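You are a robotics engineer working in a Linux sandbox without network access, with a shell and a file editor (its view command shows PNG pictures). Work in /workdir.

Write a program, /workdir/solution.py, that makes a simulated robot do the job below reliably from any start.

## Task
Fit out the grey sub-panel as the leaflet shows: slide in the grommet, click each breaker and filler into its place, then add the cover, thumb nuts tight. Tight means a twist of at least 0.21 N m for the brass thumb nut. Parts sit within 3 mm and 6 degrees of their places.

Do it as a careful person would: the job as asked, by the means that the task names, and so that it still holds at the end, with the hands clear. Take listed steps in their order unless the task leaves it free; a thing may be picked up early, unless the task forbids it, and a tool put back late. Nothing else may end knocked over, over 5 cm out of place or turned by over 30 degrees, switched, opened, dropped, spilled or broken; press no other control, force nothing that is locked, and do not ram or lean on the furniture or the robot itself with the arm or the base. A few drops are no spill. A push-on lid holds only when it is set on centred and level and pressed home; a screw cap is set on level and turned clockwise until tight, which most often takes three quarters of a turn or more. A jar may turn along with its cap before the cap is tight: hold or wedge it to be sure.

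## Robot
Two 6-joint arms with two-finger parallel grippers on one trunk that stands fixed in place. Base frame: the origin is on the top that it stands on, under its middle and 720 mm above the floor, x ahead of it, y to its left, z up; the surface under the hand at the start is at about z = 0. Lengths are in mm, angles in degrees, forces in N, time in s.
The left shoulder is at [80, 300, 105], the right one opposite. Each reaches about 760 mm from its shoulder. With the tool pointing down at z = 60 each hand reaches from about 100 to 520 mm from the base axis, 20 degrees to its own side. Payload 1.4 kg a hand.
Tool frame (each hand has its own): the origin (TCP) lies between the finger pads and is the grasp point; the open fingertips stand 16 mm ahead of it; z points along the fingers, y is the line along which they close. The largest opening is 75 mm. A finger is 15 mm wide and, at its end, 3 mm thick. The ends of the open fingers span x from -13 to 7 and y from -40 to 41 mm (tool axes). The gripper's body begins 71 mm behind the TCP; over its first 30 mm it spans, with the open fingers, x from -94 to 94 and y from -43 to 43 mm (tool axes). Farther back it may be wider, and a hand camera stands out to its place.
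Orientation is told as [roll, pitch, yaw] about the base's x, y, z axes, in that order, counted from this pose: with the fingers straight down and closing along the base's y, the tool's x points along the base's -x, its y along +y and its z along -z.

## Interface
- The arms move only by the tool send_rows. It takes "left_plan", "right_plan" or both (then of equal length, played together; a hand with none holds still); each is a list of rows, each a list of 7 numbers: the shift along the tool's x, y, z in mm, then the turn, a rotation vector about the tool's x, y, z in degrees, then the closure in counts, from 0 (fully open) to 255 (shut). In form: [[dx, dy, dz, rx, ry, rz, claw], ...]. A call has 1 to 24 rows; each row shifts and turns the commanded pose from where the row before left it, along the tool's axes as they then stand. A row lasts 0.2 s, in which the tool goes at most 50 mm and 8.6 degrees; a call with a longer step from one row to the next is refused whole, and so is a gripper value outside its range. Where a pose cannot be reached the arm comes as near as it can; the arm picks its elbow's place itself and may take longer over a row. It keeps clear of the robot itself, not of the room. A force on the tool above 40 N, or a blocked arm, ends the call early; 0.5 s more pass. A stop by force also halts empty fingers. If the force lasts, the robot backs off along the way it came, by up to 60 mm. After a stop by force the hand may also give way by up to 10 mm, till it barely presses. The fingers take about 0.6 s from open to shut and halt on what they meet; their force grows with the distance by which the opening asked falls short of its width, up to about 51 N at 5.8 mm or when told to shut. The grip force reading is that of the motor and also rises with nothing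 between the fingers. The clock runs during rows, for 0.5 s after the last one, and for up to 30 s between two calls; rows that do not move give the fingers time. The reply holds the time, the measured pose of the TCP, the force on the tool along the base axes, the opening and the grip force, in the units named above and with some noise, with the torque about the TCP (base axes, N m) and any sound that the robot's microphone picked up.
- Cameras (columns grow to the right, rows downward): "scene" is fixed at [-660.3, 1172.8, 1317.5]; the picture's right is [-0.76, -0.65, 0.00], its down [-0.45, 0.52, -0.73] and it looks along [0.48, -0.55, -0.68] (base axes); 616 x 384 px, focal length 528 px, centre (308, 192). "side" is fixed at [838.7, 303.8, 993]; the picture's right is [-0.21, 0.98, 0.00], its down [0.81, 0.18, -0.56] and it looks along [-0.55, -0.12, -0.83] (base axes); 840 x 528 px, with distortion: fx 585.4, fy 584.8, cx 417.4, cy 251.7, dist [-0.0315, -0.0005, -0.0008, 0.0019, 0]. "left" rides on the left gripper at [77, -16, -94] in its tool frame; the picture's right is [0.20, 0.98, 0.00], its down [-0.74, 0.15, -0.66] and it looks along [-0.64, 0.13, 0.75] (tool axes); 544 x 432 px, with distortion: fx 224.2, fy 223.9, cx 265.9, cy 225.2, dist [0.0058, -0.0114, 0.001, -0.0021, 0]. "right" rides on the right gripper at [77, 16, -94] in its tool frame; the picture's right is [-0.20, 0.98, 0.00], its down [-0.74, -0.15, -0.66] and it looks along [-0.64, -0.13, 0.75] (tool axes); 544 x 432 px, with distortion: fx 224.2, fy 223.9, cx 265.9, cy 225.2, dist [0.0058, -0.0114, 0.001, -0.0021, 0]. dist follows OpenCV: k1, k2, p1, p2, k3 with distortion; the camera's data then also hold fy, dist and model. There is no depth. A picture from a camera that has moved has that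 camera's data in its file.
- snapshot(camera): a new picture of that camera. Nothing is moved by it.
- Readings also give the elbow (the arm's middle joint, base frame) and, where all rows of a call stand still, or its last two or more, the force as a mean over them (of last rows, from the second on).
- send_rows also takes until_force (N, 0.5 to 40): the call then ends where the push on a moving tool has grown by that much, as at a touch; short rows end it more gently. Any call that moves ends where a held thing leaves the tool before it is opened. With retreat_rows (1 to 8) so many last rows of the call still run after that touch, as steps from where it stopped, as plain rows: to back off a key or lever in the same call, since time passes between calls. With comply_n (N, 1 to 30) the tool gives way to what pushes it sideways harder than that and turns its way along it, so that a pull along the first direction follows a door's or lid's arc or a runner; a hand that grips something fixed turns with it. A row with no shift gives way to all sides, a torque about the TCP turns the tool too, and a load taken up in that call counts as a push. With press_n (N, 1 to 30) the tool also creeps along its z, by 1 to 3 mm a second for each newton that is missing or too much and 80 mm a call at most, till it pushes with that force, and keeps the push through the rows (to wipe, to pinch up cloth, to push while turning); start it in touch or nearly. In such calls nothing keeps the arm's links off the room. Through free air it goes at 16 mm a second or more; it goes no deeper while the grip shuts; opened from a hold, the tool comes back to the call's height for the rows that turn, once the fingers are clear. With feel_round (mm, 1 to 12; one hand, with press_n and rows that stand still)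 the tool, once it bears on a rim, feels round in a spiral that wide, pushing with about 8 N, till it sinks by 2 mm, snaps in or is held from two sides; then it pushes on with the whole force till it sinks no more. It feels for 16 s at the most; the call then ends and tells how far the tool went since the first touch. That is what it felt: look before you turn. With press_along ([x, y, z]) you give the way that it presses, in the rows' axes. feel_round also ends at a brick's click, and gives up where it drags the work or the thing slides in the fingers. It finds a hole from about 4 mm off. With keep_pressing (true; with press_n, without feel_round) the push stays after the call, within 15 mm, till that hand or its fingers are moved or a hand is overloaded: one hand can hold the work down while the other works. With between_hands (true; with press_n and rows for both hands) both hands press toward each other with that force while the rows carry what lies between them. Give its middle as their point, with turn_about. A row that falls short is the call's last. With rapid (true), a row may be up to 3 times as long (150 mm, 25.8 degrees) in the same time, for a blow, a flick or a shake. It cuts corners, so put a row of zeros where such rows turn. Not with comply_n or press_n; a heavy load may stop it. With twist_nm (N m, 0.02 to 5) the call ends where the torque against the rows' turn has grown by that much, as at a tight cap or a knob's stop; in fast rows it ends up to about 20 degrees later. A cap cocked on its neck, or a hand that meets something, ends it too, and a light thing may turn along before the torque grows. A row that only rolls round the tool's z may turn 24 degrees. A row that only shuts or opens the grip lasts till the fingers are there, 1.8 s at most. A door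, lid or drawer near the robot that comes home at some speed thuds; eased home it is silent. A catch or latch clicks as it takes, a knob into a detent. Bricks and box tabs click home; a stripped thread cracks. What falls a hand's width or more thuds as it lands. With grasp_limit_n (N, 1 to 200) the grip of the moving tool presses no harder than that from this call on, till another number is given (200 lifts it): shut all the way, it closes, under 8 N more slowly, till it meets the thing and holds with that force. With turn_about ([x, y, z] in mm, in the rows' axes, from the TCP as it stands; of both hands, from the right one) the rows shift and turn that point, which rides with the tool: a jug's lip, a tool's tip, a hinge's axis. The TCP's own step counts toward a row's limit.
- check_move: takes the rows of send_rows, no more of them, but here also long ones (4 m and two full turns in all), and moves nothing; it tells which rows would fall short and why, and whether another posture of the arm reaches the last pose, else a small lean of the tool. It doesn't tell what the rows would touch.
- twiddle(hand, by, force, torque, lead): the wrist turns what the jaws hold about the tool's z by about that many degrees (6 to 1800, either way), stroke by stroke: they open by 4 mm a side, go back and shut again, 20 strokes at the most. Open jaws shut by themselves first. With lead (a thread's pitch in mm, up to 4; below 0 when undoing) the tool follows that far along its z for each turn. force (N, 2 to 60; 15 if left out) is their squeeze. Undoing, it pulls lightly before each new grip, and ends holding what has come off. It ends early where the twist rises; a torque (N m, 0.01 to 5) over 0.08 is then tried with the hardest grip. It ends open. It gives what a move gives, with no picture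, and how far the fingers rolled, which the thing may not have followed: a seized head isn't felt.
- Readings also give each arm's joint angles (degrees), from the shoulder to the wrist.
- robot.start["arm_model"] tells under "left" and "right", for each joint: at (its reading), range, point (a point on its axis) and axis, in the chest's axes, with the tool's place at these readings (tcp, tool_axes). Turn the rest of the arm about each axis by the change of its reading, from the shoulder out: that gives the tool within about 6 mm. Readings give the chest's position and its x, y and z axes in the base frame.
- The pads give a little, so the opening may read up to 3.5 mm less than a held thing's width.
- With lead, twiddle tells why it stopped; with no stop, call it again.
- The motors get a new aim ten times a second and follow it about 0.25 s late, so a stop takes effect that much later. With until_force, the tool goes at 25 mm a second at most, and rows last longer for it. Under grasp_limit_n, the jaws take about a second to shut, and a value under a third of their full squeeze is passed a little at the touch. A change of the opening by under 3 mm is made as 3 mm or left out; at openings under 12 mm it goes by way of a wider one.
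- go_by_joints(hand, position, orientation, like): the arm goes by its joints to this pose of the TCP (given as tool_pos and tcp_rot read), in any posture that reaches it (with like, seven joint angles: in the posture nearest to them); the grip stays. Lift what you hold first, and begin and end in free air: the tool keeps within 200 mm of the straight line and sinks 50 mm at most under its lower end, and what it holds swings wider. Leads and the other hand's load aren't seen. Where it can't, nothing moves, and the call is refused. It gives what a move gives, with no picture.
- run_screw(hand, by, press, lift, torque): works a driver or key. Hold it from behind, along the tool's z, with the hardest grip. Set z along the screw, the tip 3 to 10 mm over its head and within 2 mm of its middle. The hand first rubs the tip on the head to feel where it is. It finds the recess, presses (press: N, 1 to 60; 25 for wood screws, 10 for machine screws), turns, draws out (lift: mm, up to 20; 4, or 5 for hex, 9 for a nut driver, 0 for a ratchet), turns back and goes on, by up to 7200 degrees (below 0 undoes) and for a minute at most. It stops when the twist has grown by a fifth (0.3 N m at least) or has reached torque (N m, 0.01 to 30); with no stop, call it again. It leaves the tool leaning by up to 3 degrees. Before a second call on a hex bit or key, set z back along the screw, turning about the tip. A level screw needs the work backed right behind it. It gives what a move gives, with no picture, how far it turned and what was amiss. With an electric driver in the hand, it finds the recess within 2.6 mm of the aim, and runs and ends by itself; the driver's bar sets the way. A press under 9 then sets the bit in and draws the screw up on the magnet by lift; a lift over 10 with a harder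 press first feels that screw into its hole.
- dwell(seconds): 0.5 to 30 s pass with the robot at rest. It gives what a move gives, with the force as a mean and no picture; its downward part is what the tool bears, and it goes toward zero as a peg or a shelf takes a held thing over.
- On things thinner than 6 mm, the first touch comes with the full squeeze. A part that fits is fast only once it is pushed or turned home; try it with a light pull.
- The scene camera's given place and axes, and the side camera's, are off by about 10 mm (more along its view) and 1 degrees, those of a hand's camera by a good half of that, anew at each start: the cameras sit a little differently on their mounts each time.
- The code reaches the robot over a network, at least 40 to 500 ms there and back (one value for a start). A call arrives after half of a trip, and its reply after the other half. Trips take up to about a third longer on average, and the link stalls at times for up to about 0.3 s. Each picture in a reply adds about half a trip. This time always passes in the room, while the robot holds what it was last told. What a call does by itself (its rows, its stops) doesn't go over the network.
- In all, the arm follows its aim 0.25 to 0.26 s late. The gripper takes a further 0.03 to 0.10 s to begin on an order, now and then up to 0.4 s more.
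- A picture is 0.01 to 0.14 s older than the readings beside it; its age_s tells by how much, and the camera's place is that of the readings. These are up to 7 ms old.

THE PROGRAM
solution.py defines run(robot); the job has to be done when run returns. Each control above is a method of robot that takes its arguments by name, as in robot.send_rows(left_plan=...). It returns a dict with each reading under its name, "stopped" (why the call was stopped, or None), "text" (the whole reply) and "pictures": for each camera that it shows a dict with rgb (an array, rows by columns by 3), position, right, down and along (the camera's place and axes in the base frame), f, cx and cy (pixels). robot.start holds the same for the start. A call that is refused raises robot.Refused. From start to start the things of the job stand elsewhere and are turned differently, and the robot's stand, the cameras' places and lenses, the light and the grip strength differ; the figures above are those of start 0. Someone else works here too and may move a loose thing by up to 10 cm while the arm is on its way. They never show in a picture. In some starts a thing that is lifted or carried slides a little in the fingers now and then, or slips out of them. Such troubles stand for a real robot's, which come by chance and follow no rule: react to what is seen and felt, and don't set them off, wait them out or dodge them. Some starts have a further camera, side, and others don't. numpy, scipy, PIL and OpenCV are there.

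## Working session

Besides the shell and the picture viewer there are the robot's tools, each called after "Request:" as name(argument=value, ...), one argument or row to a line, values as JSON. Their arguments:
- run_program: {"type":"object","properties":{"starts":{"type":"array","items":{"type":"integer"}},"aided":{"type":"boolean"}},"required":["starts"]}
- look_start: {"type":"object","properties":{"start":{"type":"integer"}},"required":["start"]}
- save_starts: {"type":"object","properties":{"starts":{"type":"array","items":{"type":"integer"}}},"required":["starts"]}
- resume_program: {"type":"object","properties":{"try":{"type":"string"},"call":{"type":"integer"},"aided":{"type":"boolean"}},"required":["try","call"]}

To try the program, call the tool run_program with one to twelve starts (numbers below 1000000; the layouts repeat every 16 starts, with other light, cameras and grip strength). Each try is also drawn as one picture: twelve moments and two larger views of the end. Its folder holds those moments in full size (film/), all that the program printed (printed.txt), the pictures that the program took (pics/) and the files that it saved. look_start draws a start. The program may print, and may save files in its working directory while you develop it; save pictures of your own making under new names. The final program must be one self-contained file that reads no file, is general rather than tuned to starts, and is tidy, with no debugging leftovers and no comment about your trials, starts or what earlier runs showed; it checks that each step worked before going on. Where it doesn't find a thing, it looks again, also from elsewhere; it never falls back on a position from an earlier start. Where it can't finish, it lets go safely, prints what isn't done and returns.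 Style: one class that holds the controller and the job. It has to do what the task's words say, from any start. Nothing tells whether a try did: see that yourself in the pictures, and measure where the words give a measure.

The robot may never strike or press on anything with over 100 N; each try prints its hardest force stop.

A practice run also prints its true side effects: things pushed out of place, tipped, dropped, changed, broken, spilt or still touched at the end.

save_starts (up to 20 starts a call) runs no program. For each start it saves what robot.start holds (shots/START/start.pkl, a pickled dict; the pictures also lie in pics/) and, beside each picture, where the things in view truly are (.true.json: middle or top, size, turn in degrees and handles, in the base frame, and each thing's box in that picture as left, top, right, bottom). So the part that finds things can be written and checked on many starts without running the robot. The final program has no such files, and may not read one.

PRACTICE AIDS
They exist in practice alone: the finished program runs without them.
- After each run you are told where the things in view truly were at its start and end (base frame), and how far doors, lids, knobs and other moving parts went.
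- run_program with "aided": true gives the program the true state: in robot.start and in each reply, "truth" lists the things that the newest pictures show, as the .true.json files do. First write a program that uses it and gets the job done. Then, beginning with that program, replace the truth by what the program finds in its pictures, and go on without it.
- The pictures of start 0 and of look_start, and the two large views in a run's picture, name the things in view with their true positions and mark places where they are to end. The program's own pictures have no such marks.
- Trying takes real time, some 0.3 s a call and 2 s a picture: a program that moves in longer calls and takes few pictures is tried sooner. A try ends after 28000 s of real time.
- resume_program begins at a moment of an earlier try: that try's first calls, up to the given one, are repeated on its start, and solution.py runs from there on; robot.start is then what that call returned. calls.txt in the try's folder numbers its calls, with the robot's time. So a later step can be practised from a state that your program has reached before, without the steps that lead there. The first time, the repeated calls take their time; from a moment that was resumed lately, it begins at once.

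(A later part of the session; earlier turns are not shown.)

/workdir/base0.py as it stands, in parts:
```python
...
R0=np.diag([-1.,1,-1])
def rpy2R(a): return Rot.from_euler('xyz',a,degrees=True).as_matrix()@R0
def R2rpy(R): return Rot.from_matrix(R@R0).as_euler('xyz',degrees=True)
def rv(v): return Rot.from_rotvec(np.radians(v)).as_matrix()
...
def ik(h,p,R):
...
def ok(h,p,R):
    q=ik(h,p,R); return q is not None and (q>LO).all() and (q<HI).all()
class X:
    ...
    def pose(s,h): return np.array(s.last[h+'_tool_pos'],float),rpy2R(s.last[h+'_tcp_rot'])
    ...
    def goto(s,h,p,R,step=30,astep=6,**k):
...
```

Request:
run_program(
  starts=[4],
  aided=true,
)

```text
start 4: the program ran to its end; ended at 39 s after 38 calls; force stops 0; side effects: none; picture: runs/003_start4/film.png
truly, at the start (base frame, mm): black cable grommet middle [354.0, 372.0, 17.0], turned 34.0 degrees; grey panel cover middle [293.0, 220.0, 13.0], turned -3.0 degrees; green double breaker middle [210.0, -388.0, 25.0], turned -124.0 degrees; yellow single breaker middle [414.0, -462.0, 12.0], turned -137.0 degrees; blue single breaker middle [307.0, -393.0, 12.0], turned 59.0 degrees; yellow single breaker middle [453.0, -179.0, 12.0], turned -66.0 degrees; white blank filler middle [436.0, -71.0, 12.0], turned -150.0 degrees; blue single breaker middle [159.0, -288.0, 12.0], turned -100.0 degrees; white blank filler middle [316.0, -519.0, 12.0], turned 14.0 degrees; yellow single breaker middle [115.0, -2.0, 12.0], turned 162.0 degrees; blue single breaker middle [328.0, -283.0, 12.0], turned -162.0 degrees; red double breaker middle [412.0, -297.0, 25.0], turned 5.0 degrees; brass thumb nut middle [459.0, 157.0, 9.0], turned -11.0 degrees; brass thumb nut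 middle [425.0, 397.0, 9.0], turned 140.0 degrees; leaflet middle [604.0, -85.0, 133.0], turned -90.0 degrees
truly, at the end (base frame, mm): black cable grommet middle [354.0, 372.0, 17.0], turned 34.0 degrees; grey panel cover middle [293.0, 220.0, 13.0], turned -3.0 degrees; green double breaker middle [210.0, -388.0, 25.0], turned -124.0 degrees; yellow single breaker middle [414.0, -462.0, 12.0], turned -137.0 degrees; blue single breaker middle [307.0, -393.0, 12.0], turned 59.0 degrees; yellow single breaker middle [453.0, -179.0, 12.0], turned -66.0 degrees; white blank filler middle [436.0, -71.0, 12.0], turned -150.0 degrees; blue single breaker middle [159.0, -288.0, 12.0], turned -100.0 degrees; white blank filler middle [316.0, -519.0, 12.0], turned 14.0 degrees; yellow single breaker middle [115.0, -2.0, 12.0], turned 162.0 degrees; blue single breaker middle [328.0, -283.0, 12.0], turned -162.0 degrees; red double breaker middle [412.0, -297.0, 25.0], turned 5.0 degrees; brass thumb nut middle [459.0, 157.0, 9.0], turned -11.0 degrees; brass thumb nut middle [425.0, 397.0, 9.0], turned 140.0 degrees; leaflet middle [604.0, -85.0, 133.0], turned -90.0 degrees
=13.9 real 0.5 right [391.0, -296.9, 123.8] [0.2, 2.0, 0.1] F [-0.5, 0.3, -1.3] w 75.0 pics [] 
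  t=14.9 real 0.5 right [390.6, -296.7, 124.6] [0.2, 2.0, 0.1] F [-0.4, 0.0, -0.8] w 75.0 pics [] 
  t=15.9 real 0.5 right [390.6, -296.9, 125.3] [0.2, 2.0, 0.1] F [0.4, 0.8, -0.5] w 75.0 pics [] 
  t=17.0 real 0.5 right [390.7, -296.9, 125.3] [0.2, 2.0, 0.1] F [-1.2, 0.2, -0.1] w 75.0 pics [] 
  t=18.0 real 0.7 right [390.6, -296.1, 125.6] [0.2, 2.0, 0.1] F [-0.4, -0.5, -0.8] w 75.0 pics [] 
  t=19.0 real 0.5 right [390.6, -295.6, 125.6] [0.2, 2.0, 0.0] F [-0.8, -0.7, -0.6] w 75.0 pics [] 
  t=20.0 real 0.5 right [391.6, -294.0, 126.7] [0.2, 1.8, 0.0] F [-0.9, -0.2, -0.6] w 75.0 pics [] 
  t=21.0 real 0.5 right [391.6, -294.1, 126.7] [0.2, 1.8, 0.0] F [-1.3, 0.0, 0.3] w 75.0 pics [] 
  t=22.0 real 0.6 right [391.7, -292.8, 126.6] [0.2, 1.8, 0.0] F [-0.7, -0.6, -0.7] w 75.0 pics [] 
snap a 1.0 ['stopped', 'text', 'taken', 'truth', 'pictures']
taken
goto right [ 330. -250.  160.] [  0. -10.   0.] ik [10.   1.4 94.3 74.5 91.7  9.8]
  t=24.0 real 0.8 right [332.4, -249.6, 160.8] [0.2, -9.9, 0.1] F [3.6, 0.4, 1.4] w 75.0 pics [] 
goto right [330. -85. 150.] [0. 0. 0.] ik [34.4 25.3 67.9 86.9 90.  34.4]
  t=26.0 real 0.9 right [327.0, -85.6, 147.2] [-0.4, -0.2, -0.1] F [-3.6, -2.7, -1.7] w 75.0 pics [] 
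snap b 0.6 
goto right [330. -85. 180.] [  0. -20.   0.] ik [ 40.2  10.4  80.   74.  102.8  38.4]
  t=28.0 real 0.9 right [332.2, -84.3, 180.9] [0.1, -19.8, -0.2] F [1.4, 2.8, 1.7] w 75.0 pics [] 
snap c 0.8 
goto right [440. -85. 190.] [  0. -25.   0.] ik [ 31.6  29.1  53.2  76.1 102.8  29.1]
  t=30.2 real 0.9 right [438.5, -81.4, 192.6] [0.2, -25.3, -0.1] F [4.1, 3.4, 2.9] w 75.0 pics [] 
snap d 0.6 
goto right [ 460. -185.  150.] [  0. -15.   0.] ik [16.1 30.1 59.9 75.6 94.1 15.5]
  t=32.3 real 0.9 right [461.1, -187.2, 150.5] [-0.1, -15.4, -0.1] F [2.6, 1.6, 1.8] w 75.0 pics [] 
snap e 0.6 
goto right [ 460. -150.   90.] [  0. -20.   0.] ik [21.3 26.3 79.8 55.2 97.1 20.1]
  t=34.1 real 0.8 right [458.4, -148.4, 88.2] [0.1, -19.3, 0.3] F [3.4, 0.9, 0.7] w 75.0 pics [] 
snap f 0.6 
goto right [ 400. -150.  170.] [  0. -10.   0.] ik [22.9 24.8 62.9 83.1 93.9 22.6]
  t=36.1 real 0.9 right [402.4, -155.0, 168.0] [-0.3, -10.4, 0.0] F [-0.5, -0.8, -1.8] w 75.0 pics [] 
goto right [ 250. -200.  150.] [ 0. 10. 30.] ik [28.3  6.  95.1 88.8 90.3 -1.7]
  t=38.4 real 1.0 right [268.7, -190.6, 152.1] [-0.7, 7.1, 25.3] F [0.6, -0.1, -0.8] w 75.0 pics [] 
snap g 0.6 
snap h 0.9
```

```bash
cd /workdir; ls runs/003_start4 runs/003_start4/*/ | head -70; head -c 4500 runs/003_start4/printed.txt | tail -c 2500;  sed -n 2,45p runs/003_start4/printed.txt | cut -c1-200; head -5 runs/003_start4/calls.txt
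```

```text
runs/003_start4:
000_a.pkl
001_b.pkl
002_c.pkl
003_d.pkl
004_e.pkl
005_f.pkl
006_g.pkl
007_h.pkl
calls.txt
film
film.png
pics
printed.txt
solution.py

runs/003_start4/film/:
00_0s.png
01_6s.png
02_6s.png
03_12s.png
04_17s.png
05_17s.png
06_22s.png
07_22s.png
08_28s.png
09_34s.png
10_34s.png
11_39s.png

runs/003_start4/pics/:
000_left.json
000_left.png
000_right.json
000_right.png
000_scene.json
000_scene.png
000_side.json
000_side.png
027_right.json
027_right.png
030_right.json
030_right.png
033_right.json
033_right.png
035_right.json
035_right.png
037_right.json
037_right.png
040_right.json
040_right.png
043_right.json
043_right.png
044_side.json
044_side.png
 'tilt': 0, 'foot_top_z': [0.0, 18.0]}, {'name': 'leaflet', 'centre': [604.0, -85.0, 133.0], 'size': [420.0, 193.0, 265.0], 'yaw': -90.0, 'tilt': 0, 'foot_top_z': [0.0, 265.0]}]
  t=0.9 real 0.4 right [397.2, -297.1, 121.5] [0.2, 1.7, 0.1] F [-0.2, -0.4, 0.4] w 75.0 pics [] 
time_s: 0.9
left_tool_pos: [398.8, 297.1, 118.5]
left_tcp_rot: [-0.1, 1.0, 0.1]
left_contact_force: [0.3, -0.4, -0.5]
left_mean force: [0.1, 0.13, 0.03]
left_moment: [-0.02, 0.0, -0.01]
left_grip_width: 75.0
left_grasp_force: 0.1
left_joint angles: [0.4, 25.9, 0.0, 74.3, 80.8, 89.9, 0.4]
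left_elbow: [194.9, 299.2, 342.1]
right_tool_pos: [397.2, -297.1, 121.5]
right_tcp_rot: [0.2, 1.7, 0.1]
right_contact_force: [-0.2, -0.4, 0.4]
right_mean force: [-0.24, 0.28, 0.29]
right_moment: [-0.02, 0.05, 0.0]
right_grip_width: 75.0
right_grasp_force: 0.1
right_joint angles: [0.4, 26.3, 0.0, 73.3, 82.1, 89.8, 0.3]
right_elbow: [196.9, -298.9, 342.2]
right joints allow a turn about the tool's z of: [120.0, -120.0]
chest position: [0.0, -0.1, 105.2]
chest axes: [[1.0, 0.0, 0.0], [0.0, 1.0, 0.0], [0.0, 0.0, 1.0]]
  t=1.9 real 0.5 right [397.2, -297.1, 121.5] [0.2, 1.7, 0.1] F [-0.2, -0.3, -0.2] w 75.0 pics [] 
  t=2.9 real 0.4 right [397.2, -297.1, 121.5] [0.2, 1.7, 0.1] F [0.2, -1.2, -0.7] w 75.0 pics [] 
  t=3.9 real 0.4 right [397.2, -297.1, 121.5] [0.2, 1.7, 0.1] F [-0.7, -0.7, -0.4] w 75.0 pics [] 
  t=4.9 real 0.5 right [396.6, -296.9, 120.7] [0.2, 1.8, 0.0] F [0.1, 0.5, -0.1] w 75.0 pics [] 
  t=5.9 real 0.5 right [395.7, -296.5, 120.4] [0.2, 2.0, 0.1] F [0.9, 0.6, 0.4] w 75.0 pics [] 
  t=6.9 real 0.8 right [394.3, -296.9, 120.4] [0.2, 1.9, 0.0] F [4.2, -0.2, 1.5] w 75.0 pics [] 
  t=7.9 real 0.5 right [393.6, -297.1, 121.2] [0.2, 1.9, 0.0] F [1.5, -0.2, 0.5] w 75.0 pics [] 
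  t=8.9 real 0.5 right [392.0, -296.9, 121.4] [0.2, 1.9, 0.0] F [4.5, 1.2, 1.5] w 75.0 pics [] 
  t=9.9 real 0.5 right [391.8, -296.9, 121.8] [0.2, 1.8, 0.0] F [0.4, -0.2, 1.2] w 75.0 pics [] 
  t=10.9 real 0.5 right [391.3, -297.0, 122.0] [0.2, 1.9, 0.0] F [1.2, 0.3, -0.2] w 75.0 pics [] 
  t=11.9 real 0.5 right [391.4, -297.0, 121.9] [0.2, 1.9, 0.0] F [1.1, 0.6, -0.1] w 75.0 pics [] 
  t=12.9 real 0.6 right [391.1, -296.1, 123.2] [0.2, 1.9, 0.1] F [1.7, 0.6, 0.2] w 75.0 pics [] 
  t=13.9 real 0.5 right [391.0, -296.9, 123.8] [0.2, 2.0, 0.1] F [-0.5, 0.3, -1.3] w 75.0 pics [] 
  t=14.9 real 0.5 right [390.6, -296.7, 124.6] [0.2, 2.0, 0.1] F [-0.4, 0.0, -0.8] w 75.0 pics [] 
  t=15.9 real 0.5 right [390.6, -296.9, 125.3] [  t=0.9 real 0.4 right [397.2, -297.1, 121.5] [0.2, 1.7, 0.1] F [-0.2, -0.4, 0.4] w 75.0 pics [] 
time_s: 0.9
left_tool_pos: [398.8, 297.1, 118.5]
left_tcp_rot: [-0.1, 1.0, 0.1]
left_contact_force: [0.3, -0.4, -0.5]
left_mean force: [0.1, 0.13, 0.03]
left_moment: [-0.02, 0.0, -0.01]
left_grip_width: 75.0
left_grasp_force: 0.1
left_joint angles: [0.4, 25.9, 0.0, 74.3, 80.8, 89.9, 0.4]
left_elbow: [194.9, 299.2, 342.1]
right_tool_pos: [397.2, -297.1, 121.5]
right_tcp_rot: [0.2, 1.7, 0.1]
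right_contact_force: [-0.2, -0.4, 0.4]
right_mean force: [-0.24, 0.28, 0.29]
right_moment: [-0.02, 0.05, 0.0]
right_grip_width: 75.0
right_grasp_force: 0.1
right_joint angles: [0.4, 26.3, 0.0, 73.3, 82.1, 89.8, 0.3]
right_elbow: [196.9, -298.9, 342.2]
right joints allow a turn about the tool's z of: [120.0, -120.0]
chest position: [0.0, -0.1, 105.2]
chest axes: [[1.0, 0.0, 0.0], [0.0, 1.0, 0.0], [0.0, 0.0, 1.0]]
  t=1.9 real 0.5 right [397.2, -297.1, 121.5] [0.2, 1.7, 0.1] F [-0.2, -0.3, -0.2] w 75.0 pics [] 
  t=2.9 real 0.4 right [397.2, -297.1, 121.5] [0.2, 1.7, 0.1] F [0.2, -1.2, -0.7] w 75.0 pics [] 
  t=3.9 real 0.4 right [397.2, -297.1, 121.5] [0.2, 1.7, 0.1] F [-0.7, -0.7, -0.4] w 75.0 pics [] 
  t=4.9 real 0.5 right [396.6, -296.9, 120.7] [0.2, 1.8, 0.0] F [0.1, 0.5, -0.1] w 75.0 pics [] 
  t=5.9 real 0.5 right [395.7, -296.5, 120.4] [0.2, 2.0, 0.1] F [0.9, 0.6, 0.4] w 75.0 pics [] 
  t=6.9 real 0.8 right [394.3, -296.9, 120.4] [0.2, 1.9, 0.0] F [4.2, -0.2, 1.5] w 75.0 pics [] 
  t=7.9 real 0.5 right [393.6, -297.1, 121.2] [0.2, 1.9, 0.0] F [1.5, -0.2, 0.5] w 75.0 pics [] 
  t=8.9 real 0.5 right [392.0, -296.9, 121.4] [0.2, 1.9, 0.0] F [4.5, 1.2, 1.5] w 75.0 pics [] 
  t=9.9 real 0.5 right [391.8, -296.9, 121.8] [0.2, 1.8, 0.0] F [0.4, -0.2, 1.2] w 75.0 pics [] 
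  t=10.9 real 0.5 right [391.3, -297.0, 122.0] [0.2, 1.9, 0.0] F [1.2, 0.3, -0.2] w 75.0 pics [] 
  t=11.9 real 0.5 right [391.4, -297.0, 121.9] [0.2, 1.9, 0.0] F [1.1, 0.6, -0.1] w 75.0 pics [] 
  t=12.9 real 0.6 right [391.1, -296.1, 123.2] [0.2, 1.9, 0.1] F [1.7, 0.6, 0.2] w 75.0 pics [] 
  t=13.9 real 0.5 right [391.0, -296.9, 123.8] [0.2, 2.0, 0.1] F [-0.5, 0.3, -1.3] w 75.0 pics [] 
  t=14.9 real 0.5 right [390.6, -296.7, 124.6] [0.2, 2.0, 0.1] F [-0.4, 0.0, -0.8] w 75.0 pics [] 
  t=15.9 real 0.5 right [390.6, -296.9, 125.3] [0.2, 2.0, 0.1] F [0.4, 0.8, -0.5] w 75.0 pics [] 
  t=17.0 real 0.5 right [390.7, -296.9, 125.3] [0.2, 2.0, 0.1] F [-1.2, 0.2, -0.1] w 75.0 pics [] 
  t=18.0 real 0.7 right [390.6, -296.1, 125.6] [0.2, 2.0, 0.1] F [-0.4, -0.5, -0.8] w 75.0 pics [] 
  t=19.0 real 0.5 right [390.6, -295.6, 125.6] [0.2, 2.0, 0.0] F [-0.8, -0.7, -0.6] w 75.0 pics [] 
  t=20.0 real 0.5 right [391.6, -294.0, 126.7] [0.2, 1.8, 0.0] F [-0.9, -0.2, -0.6] w 75.0 pics [] 
  t=21.0 real 0.5 right [391.6, -294.1, 126.7] [0.2, 1.8, 0.0] F [-1.3, 0.0, 0.3] w 75.0 pics [] 
  t=22.0 real 0.6 right [391.7, -292.8, 126.6] [0.2, 1.8, 0.0] F [-0.7, -0.6, -0.7] w 75.0 pics [] 
1 0.9 s send_rows
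2 1.9 s send_rows
3 2.9 s send_rows
4 3.9 s send_rows
5 4.9 s send_rows
```

```bash
cd /workdir; cat > mos.py <<'E'
import cv2,sys,numpy as np
def mosaic(ims,cols,out,scale=1.0):
    h=max(i.shape[0] for i in ims);w=max(i.shape[1] for i in ims)
    rows=(len(ims)+cols-1)//cols
    M=np.zeros((rows*h,cols*w,3),np.uint8)
    for k,i in enumerate(ims): M[k//cols*h:k//cols*h+i.shape[0],k%cols*w:k%cols*w+i.shape[1]]=i
    if scale!=1: M=cv2.resize(M,None,fx=scale,fy=scale,interpolation=cv2.INTER_CUBIC if scale>1 else cv2.INTER_AREA)
    cv2.imwrite(out,M)
if __name__=='__main__':
    mosaic([cv2.imread(f) for f in sys.argv[3:]],int(sys.argv[1]),'v/a.png',float(sys.argv[2]))
E
python3 mos.py 3 1 runs/003_start4/pics/0{30,33,35,37,40,43}_right.png
```

```text
(no output)
```

View /workdir/v/a.png

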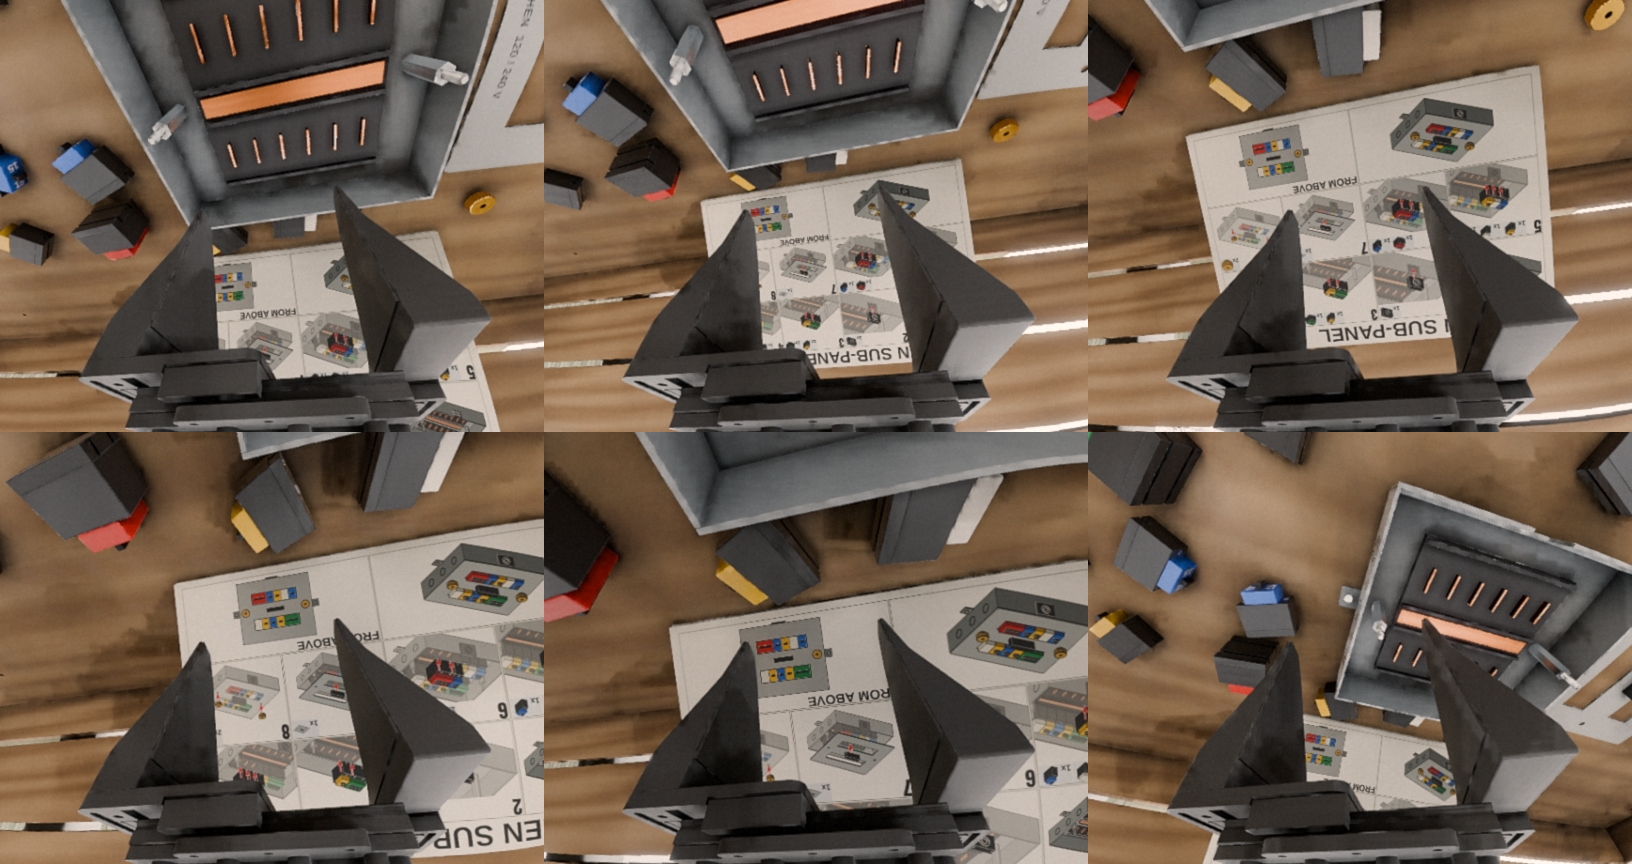

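View /workdir/runs/003_start4/film.png

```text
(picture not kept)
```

```bash
cd /workdir; python3 -c "
import cv2,numpy as np
from mos import *
a=cv2.imread('runs/003_start4/pics/040_right.png')[170:290,180:300][::-1,::-1]
b=cv2.imread('runs/003_start4/pics/040_right.png')[130:250,390:544][::-1,::-1]
c=cv2.imread('runs/003_start4/pics/035_right.png')[60:340,100:480][::-1,::-1]
mosaic([cv2.resize(a,None,fx=6,fy=6,interpolation=cv2.INTER_CUBIC),cv2.resize(b,None,fx=5.5,fy=5.5,interpolation=cv2.INTER_CUBIC)],2,'v/a.png')
"
```

```text
(no output)
```

View /workdir/v/a.png

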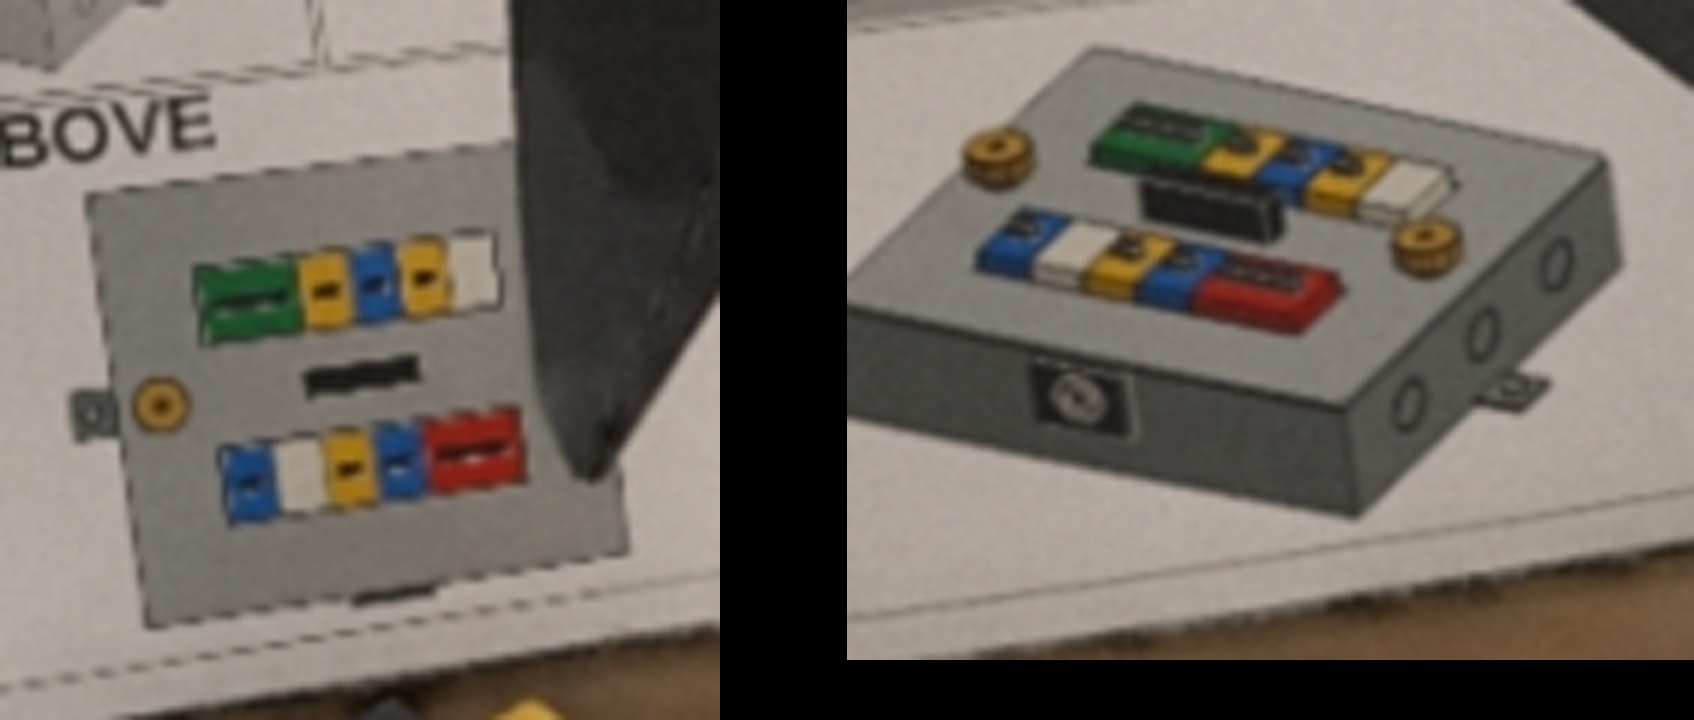

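```bash
cd /workdir; cat >> base0.py <<'E'
    def go(s,h,p,rpy,tag=None):
        R=rpy2R(rpy) if np.ndim(rpy)==1 else rpy
        if not ok(h,p,R): print('UNREACHABLE',tag,p,R2rpy(R),ik(h,p,R)); return
        s.goto(h,p,R)
        p0,Ra=s.pose(h)
        if np.linalg.norm(p0-p)>6: s.goto(h,p,R)
        if tag: s.shot(h,tag)
    def shot(s,h,tag):
        r=s.r.snapshot(camera=h)
        d=dict(r['pictures'][h]);d['hand']=h;d['read']={k:v for k,v in s.last.items() if k not in('pictures','text')};d['truth']=r.get('truth')
        pickle.dump(d,open('%03d_%s.pkl'%(s.n,tag),'wb'));s.n+=1
    def claw_to(s,h,c,**k):
        s.claw[h]=c; return s.rows(h,[[0,0,0,0,0,0,c]],**k)
def TR(yaw,pitch=0,roll=0):
    return rv([0,0,yaw])@rv([0,pitch,0])@rv([roll,0,0])@R0
E
cat > e2.py <<'E'
def run(robot):
    x=X(robot)
    h='right'
    x.go(h,[330,-250,160],TR(0,-10))
    for p,R in [([270,-85,150],TR(0,0)),([230,-85,150],TR(0,-5)),([300,-85,180],TR(30,-10)),([290,-110,140],TR(90,0)),([290,-140,150],TR(90,-15)),([290,-60,130],TR(90,0)),
                ([250,-85,130],TR(120,0)),([300,-110,130],TR(60,0)),([330,-140,125],TR(0,0)),([290,-140,125],TR(-45,0)),([280,-170,125],TR(-85,0)),([250,-120,130],TR(-60,-10)),([230,-85,110],TR(0,0)),([215,-85,100],TR(0,-25))]:
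        x.go(h,p,R,'panel')
    x.go(h,[330,-300,160],TR(0,-10),'brk')
    for p,R in [([340,-390,90],TR(0,0)),([350,-360,80],TR(60,0)),([350,-360,80],TR(60,-25)),([300,-440,80],TR(-60,-20)),([240,-420,100],TR(-90,0)),([450,-297,100],TR(0,-10)),([420,-330,100],TR(-90,-10)),([400,-260,100],TR(90,-10)),([330,-560,70],TR(-80,-20))]:
        x.go(h,p,R,'brk')
    x.go(h,[350,-400,160],TR(0,-10))
    h='left'
    for p,R in [([300,220,150],TR(0,0)),([340,220,100],TR(0,0)),([300,200,100],TR(-90,0)),([300,270,100],TR(90,0)),([385,372,70],TR(0,0)),([380,385,60],TR(34,-25)),([350,395,60],TR(110,-25)),([370,350,60],TR(-56,-25)),([450,397,45],TR(0,0)),([445,397,40],TR(0,-30)),([380,200,160],TR(0,-10))]:
        x.go(h,p,R,'lft')
    for p,R in [([300,30,160],TR(-45,-15)),([290,-20,130],TR(-90,-10)),([290,-60,140],TR(-90,-20)),([250,-20,130],TR(-120,-10)),([320,-20,130],TR(-30,-10))]:
        x.go(h,p,R,'panel')
    x.go('left',[300,60,150],TR(-90,-30))
    for R in [TR(0,0),TR(90,0),TR(45,0),TR(-70,0)]:
        x.go('right',[290,-110,120],R)
        x.shot('left','grip')
    for c in [0,60,120,180,255]:
        x.claw_to('right',c);x.shot('right','claw');x.claw_to('left',c);x.shot('left','claw')
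E
cat base0.py e2.py > solution.py
```

```text
(no output)
```

Request:
run_program(
  starts=[4],
  aided=true,
)

```text
start 4: the program ran to its end; ended at 179 s after 116 calls; force stops 0; side effects: none; picture: runs/004_start4/film.png
truly, at the start (base frame, mm): black cable grommet middle [354.0, 372.0, 17.0], turned 34.0 degrees; grey panel cover middle [293.0, 220.0, 13.0], turned -3.0 degrees; green double breaker middle [210.0, -388.0, 25.0], turned -124.0 degrees; yellow single breaker middle [414.0, -462.0, 12.0], turned -137.0 degrees; blue single breaker middle [307.0, -393.0, 12.0], turned 59.0 degrees; yellow single breaker middle [453.0, -179.0, 12.0], turned -66.0 degrees; white blank filler middle [436.0, -71.0, 12.0], turned -150.0 degrees; blue single breaker middle [159.0, -288.0, 12.0], turned -100.0 degrees; white blank filler middle [316.0, -519.0, 12.0], turned 14.0 degrees; yellow single breaker middle [115.0, -2.0, 12.0], turned 162.0 degrees; blue single breaker middle [328.0, -283.0, 12.0], turned -162.0 degrees; red double breaker middle [412.0, -297.0, 25.0], turned 5.0 degrees; brass thumb nut middle [459.0, 157.0, 9.0], turned -11.0 degrees; brass thumb nut middle [425.0, 397.0, 9.0], turned 140.0 degrees; leaflet middle [604.0, -85.0, 133.0], turned -90.0 degrees
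truly, at the end (base frame, mm): black cable grommet middle [354.0, 372.0, 17.0], turned 34.0 degrees; grey panel cover middle [293.0, 220.0, 13.0], turned -3.0 degrees; green double breaker middle [210.0, -388.0, 25.0], turned -124.0 degrees; yellow single breaker middle [414.0, -462.0, 12.0], turned -137.0 degrees; blue single breaker middle [307.0, -393.0, 12.0], turned 59.0 degrees; yellow single breaker middle [453.0, -179.0, 12.0], turned -66.0 degrees; white blank filler middle [436.0, -71.0, 12.0], turned -150.0 degrees; blue single breaker middle [159.0, -288.0, 12.0], turned -100.0 degrees; white blank filler middle [316.0, -519.0, 12.0], turned 14.0 degrees; yellow single breaker middle [115.0, -2.0, 12.0], turned 162.0 degrees; blue single breaker middle [328.0, -283.0, 12.0], turned -162.0 degrees; red double breaker middle [412.0, -297.0, 25.0], turned 5.0 degrees; brass thumb nut middle [459.0, 157.0, 9.0], turned -11.0 degrees; brass thumb nut middle [425.0, 397.0, 9.0], turned 140.0 degrees; leaflet middle [604.0, -85.0, 133.0], turned -90.0 degrees
 [] 
goto left [250. -20. 130.] [   0.  -10. -120.] ik [ 61.2  22.7  75.   77.1  81.5 -58.4]
  t=138.1 real 1.0 left [250.4, -23.2, 130.8] [-0.1, -10.3, -119.7] F [-1.5, 2.6, -1.4] w 75.0 pics [] 
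goto left [320. -20. 130.] [ -0. -10. -30.] ik [50.2 33.7 58.7 78.2 93.4 19.9]
  t=142.3 real 1.9 left [317.7, -19.3, 130.9] [-0.5, -10.4, -30.4] F [-1.4, 3.1, -1.4] w 75.0 pics [] 
goto left [300.  60. 150.] [ -0. -30. -90.] ik [ 39.1   2.7  97.3  60.1  67.2 -46.8]
  t=145.7 real 1.4 left [303.7, 59.1, 150.8] [0.1, -29.5, -89.5] F [0.8, -1.6, 0.3] w 75.0 pics [] 
goto right [ 290. -110.  120.] [0. 0. 0.] ik [34.7 13.4 90.7 75.9 90.  34.7]
  t=148.7 real 1.4 right [292.1, -110.5, 120.8] [0.1, -0.2, 0.0] F [-1.5, -1.9, -0.7] w 75.0 pics [] 
goto right [ 290. -110.  120.] [ 0.  0. 90.] ik [ 45.5  12.2  92.2  75.6  90.  -44.5]
  t=153.1 real 1.9 right [294.0, -106.6, 122.3] [-0.8, -0.7, 89.5] F [1.0, -0.5, 0.9] w 75.0 pics [] 
goto right [ 290. -110.  120.] [ 0.  0. 45.] ik [40.3 15.4 88.2 76.4 90.  -4.7]
  t=155.9 real 1.3 right [284.4, -111.7, 116.9] [0.0, 1.4, 45.7] F [-0.7, -0.7, -0.4] w 75.0 pics [] 
goto right [ 290. -110.  120.] [ 0.  0. 45.] ik [40.3 15.4 88.2 76.4 90.  -4.7]
  t=157.0 real 0.5 right [289.1, -109.3, 119.8] [0.1, -0.1, 45.1] F [-0.6, -1.3, -0.6] w 75.0 pics [] 
goto right [ 290. -110.  120.] [  0.   0. -70.] ik [ 31.2   3.2 102.5  74.4  90.  101.2]
  t=162.2 real 2.3 right [292.4, -110.6, 120.0] [0.0, 0.0, -70.3] F [2.2, 0.3, 0.3] w 75.0 pics [] 
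  t=163.6 real 0.5 right [291.9, -110.7, 119.5] [-0.1, 0.0, -70.2] F [1.9, 0.5, 0.4] w 75.0 pics [] 
  t=165.1 real 0.6 left [299.5, 63.3, 149.6] [-0.9, -28.7, -88.8] F [0.2, -0.4, 0.1] w 75.0 pics [] 
  t=166.7 real 0.6 right [291.5, -111.1, 119.4] [-0.2, -0.1, -70.2] F [-0.1, -0.3, -0.5] w 57.0 pics [] 
  t=168.4 real 0.6 left [299.3, 62.9, 149.7] [-0.8, -28.7, -89.1] F [0.2, -0.2, -1.2] w 57.0 pics [] 
  t=170.0 real 0.6 right [291.9, -110.9, 119.6] [0.2, 0.0, -70.2] F [-0.5, 0.2, -0.1] w 40.0 pics [] 
  t=171.7 real 0.6 left [301.0, 61.1, 150.2] [-0.4, -29.2, -89.5] F [0.3, 1.0, -0.4] w 40.0 pics [] 
  t=173.5 real 0.6 right [291.8, -110.9, 119.6] [0.1, 0.0, -70.2] F [0.3, 0.5, -0.6] w 22.0 pics [] 
  t=175.1 real 0.7 left [301.5, 60.8, 150.2] [-0.3, -29.3, -89.6] F [-0.1, 0.0, 0.2] w 22.0 pics [] 
  t=176.7 real 0.7 right [291.8, -110.9, 119.6] [0.1, 0.0, -70.2] F [-0.2, 0.3, -0.6] w 0.0 pics [] 
  t=178.4 real 0.7 left [302.1, 60.6, 150.5] [-0.1, -29.4, -89.6] F [0.2, -0.3, 0.6] w 0.0 pics []
```

```bash
cd /workdir; grep UNRE runs/004_start4/printed.txt; cat > vw.py <<'E'
import sys,pickle,cv2,glob,numpy as np
from mos import mosaic
def load(f): return pickle.load(open(f,'rb'))
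if __name__=='__main__':
    ims=[]
    for f in sys.argv[3:]:
        im=load(f)['rgb'][:,:,::-1].copy()
        cv2.putText(im,f.split('/')[-1][:-4],(2,425),0,0.5,(0,255,255),1)
        ims.append(im)
    mosaic(ims,int(sys.argv[1]),'v/a.png',float(sys.argv[2]))
E
ls runs/004_start4/*.pkl | xargs -n1 basename | tr '\n' ' '; python3 vw.py 4 0.85 runs/004_start4/00*panel.pkl runs/004_start4/01[0-3]*panel.pkl runs/004_start4/03[56]*panel.pkl
```

```text
000_panel.pkl 001_panel.pkl 002_panel.pkl 003_panel.pkl 004_panel.pkl 005_panel.pkl 006_panel.pkl 007_panel.pkl 008_panel.pkl 009_panel.pkl 010_panel.pkl 011_panel.pkl 012_panel.pkl 013_panel.pkl 014_brk.pkl 015_brk.pkl 016_brk.pkl 017_brk.pkl 018_brk.pkl 019_brk.pkl 020_brk.pkl 021_brk.pkl 022_brk.pkl 023_brk.pkl 024_lft.pkl 025_lft.pkl 026_lft.pkl 027_lft.pkl 028_lft.pkl 029_lft.pkl 030_lft.pkl 031_lft.pkl 032_lft.pkl 033_lft.pkl 034_lft.pkl 035_panel.pkl 036_panel.pkl 037_panel.pkl 038_panel.pkl 039_panel.pkl 040_grip.pkl 041_grip.pkl 042_grip.pkl 043_grip.pkl 044_claw.pkl 045_claw.pkl 046_claw.pkl 047_claw.pkl 048_claw.pkl 049_claw.pkl 050_claw.pkl 051_claw.pkl 052_claw.pkl 053_claw.pkl 
```

View /workdir/v/a.png

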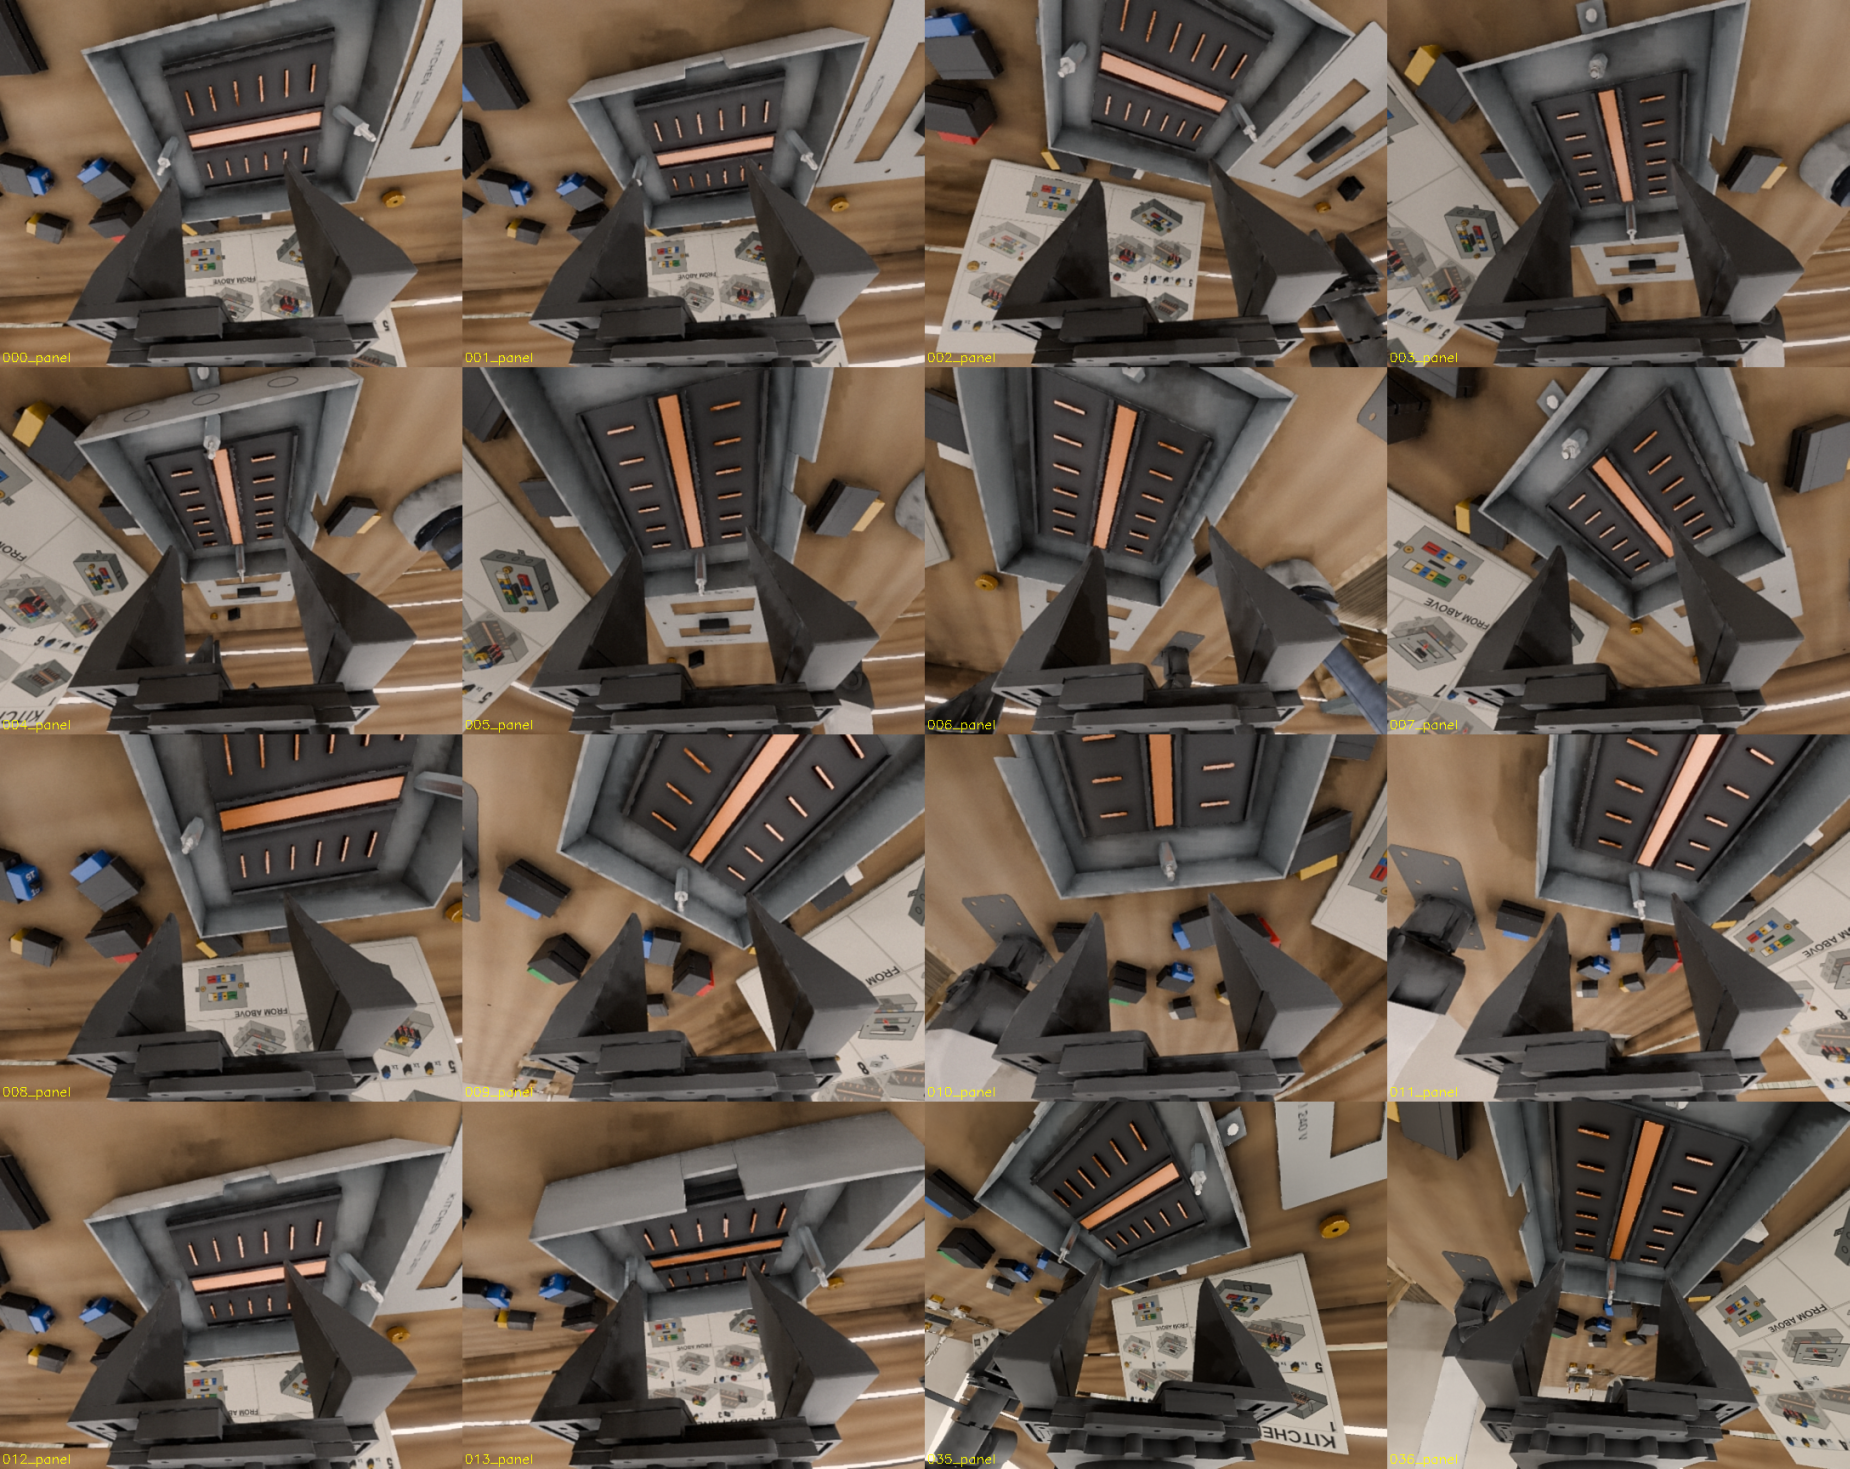

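```bash
cd /workdir; python3 vw.py 3 1.1 runs/004_start4/01[5-9]*.pkl runs/004_start4/02[0-3]*.pkl; cp v/a.png v/b.png;  python3 vw.py 3 1.1 runs/004_start4/02[45689]*.pkl runs/004_start4/03[0-3]*.pkl
```

```text
(no output)
```

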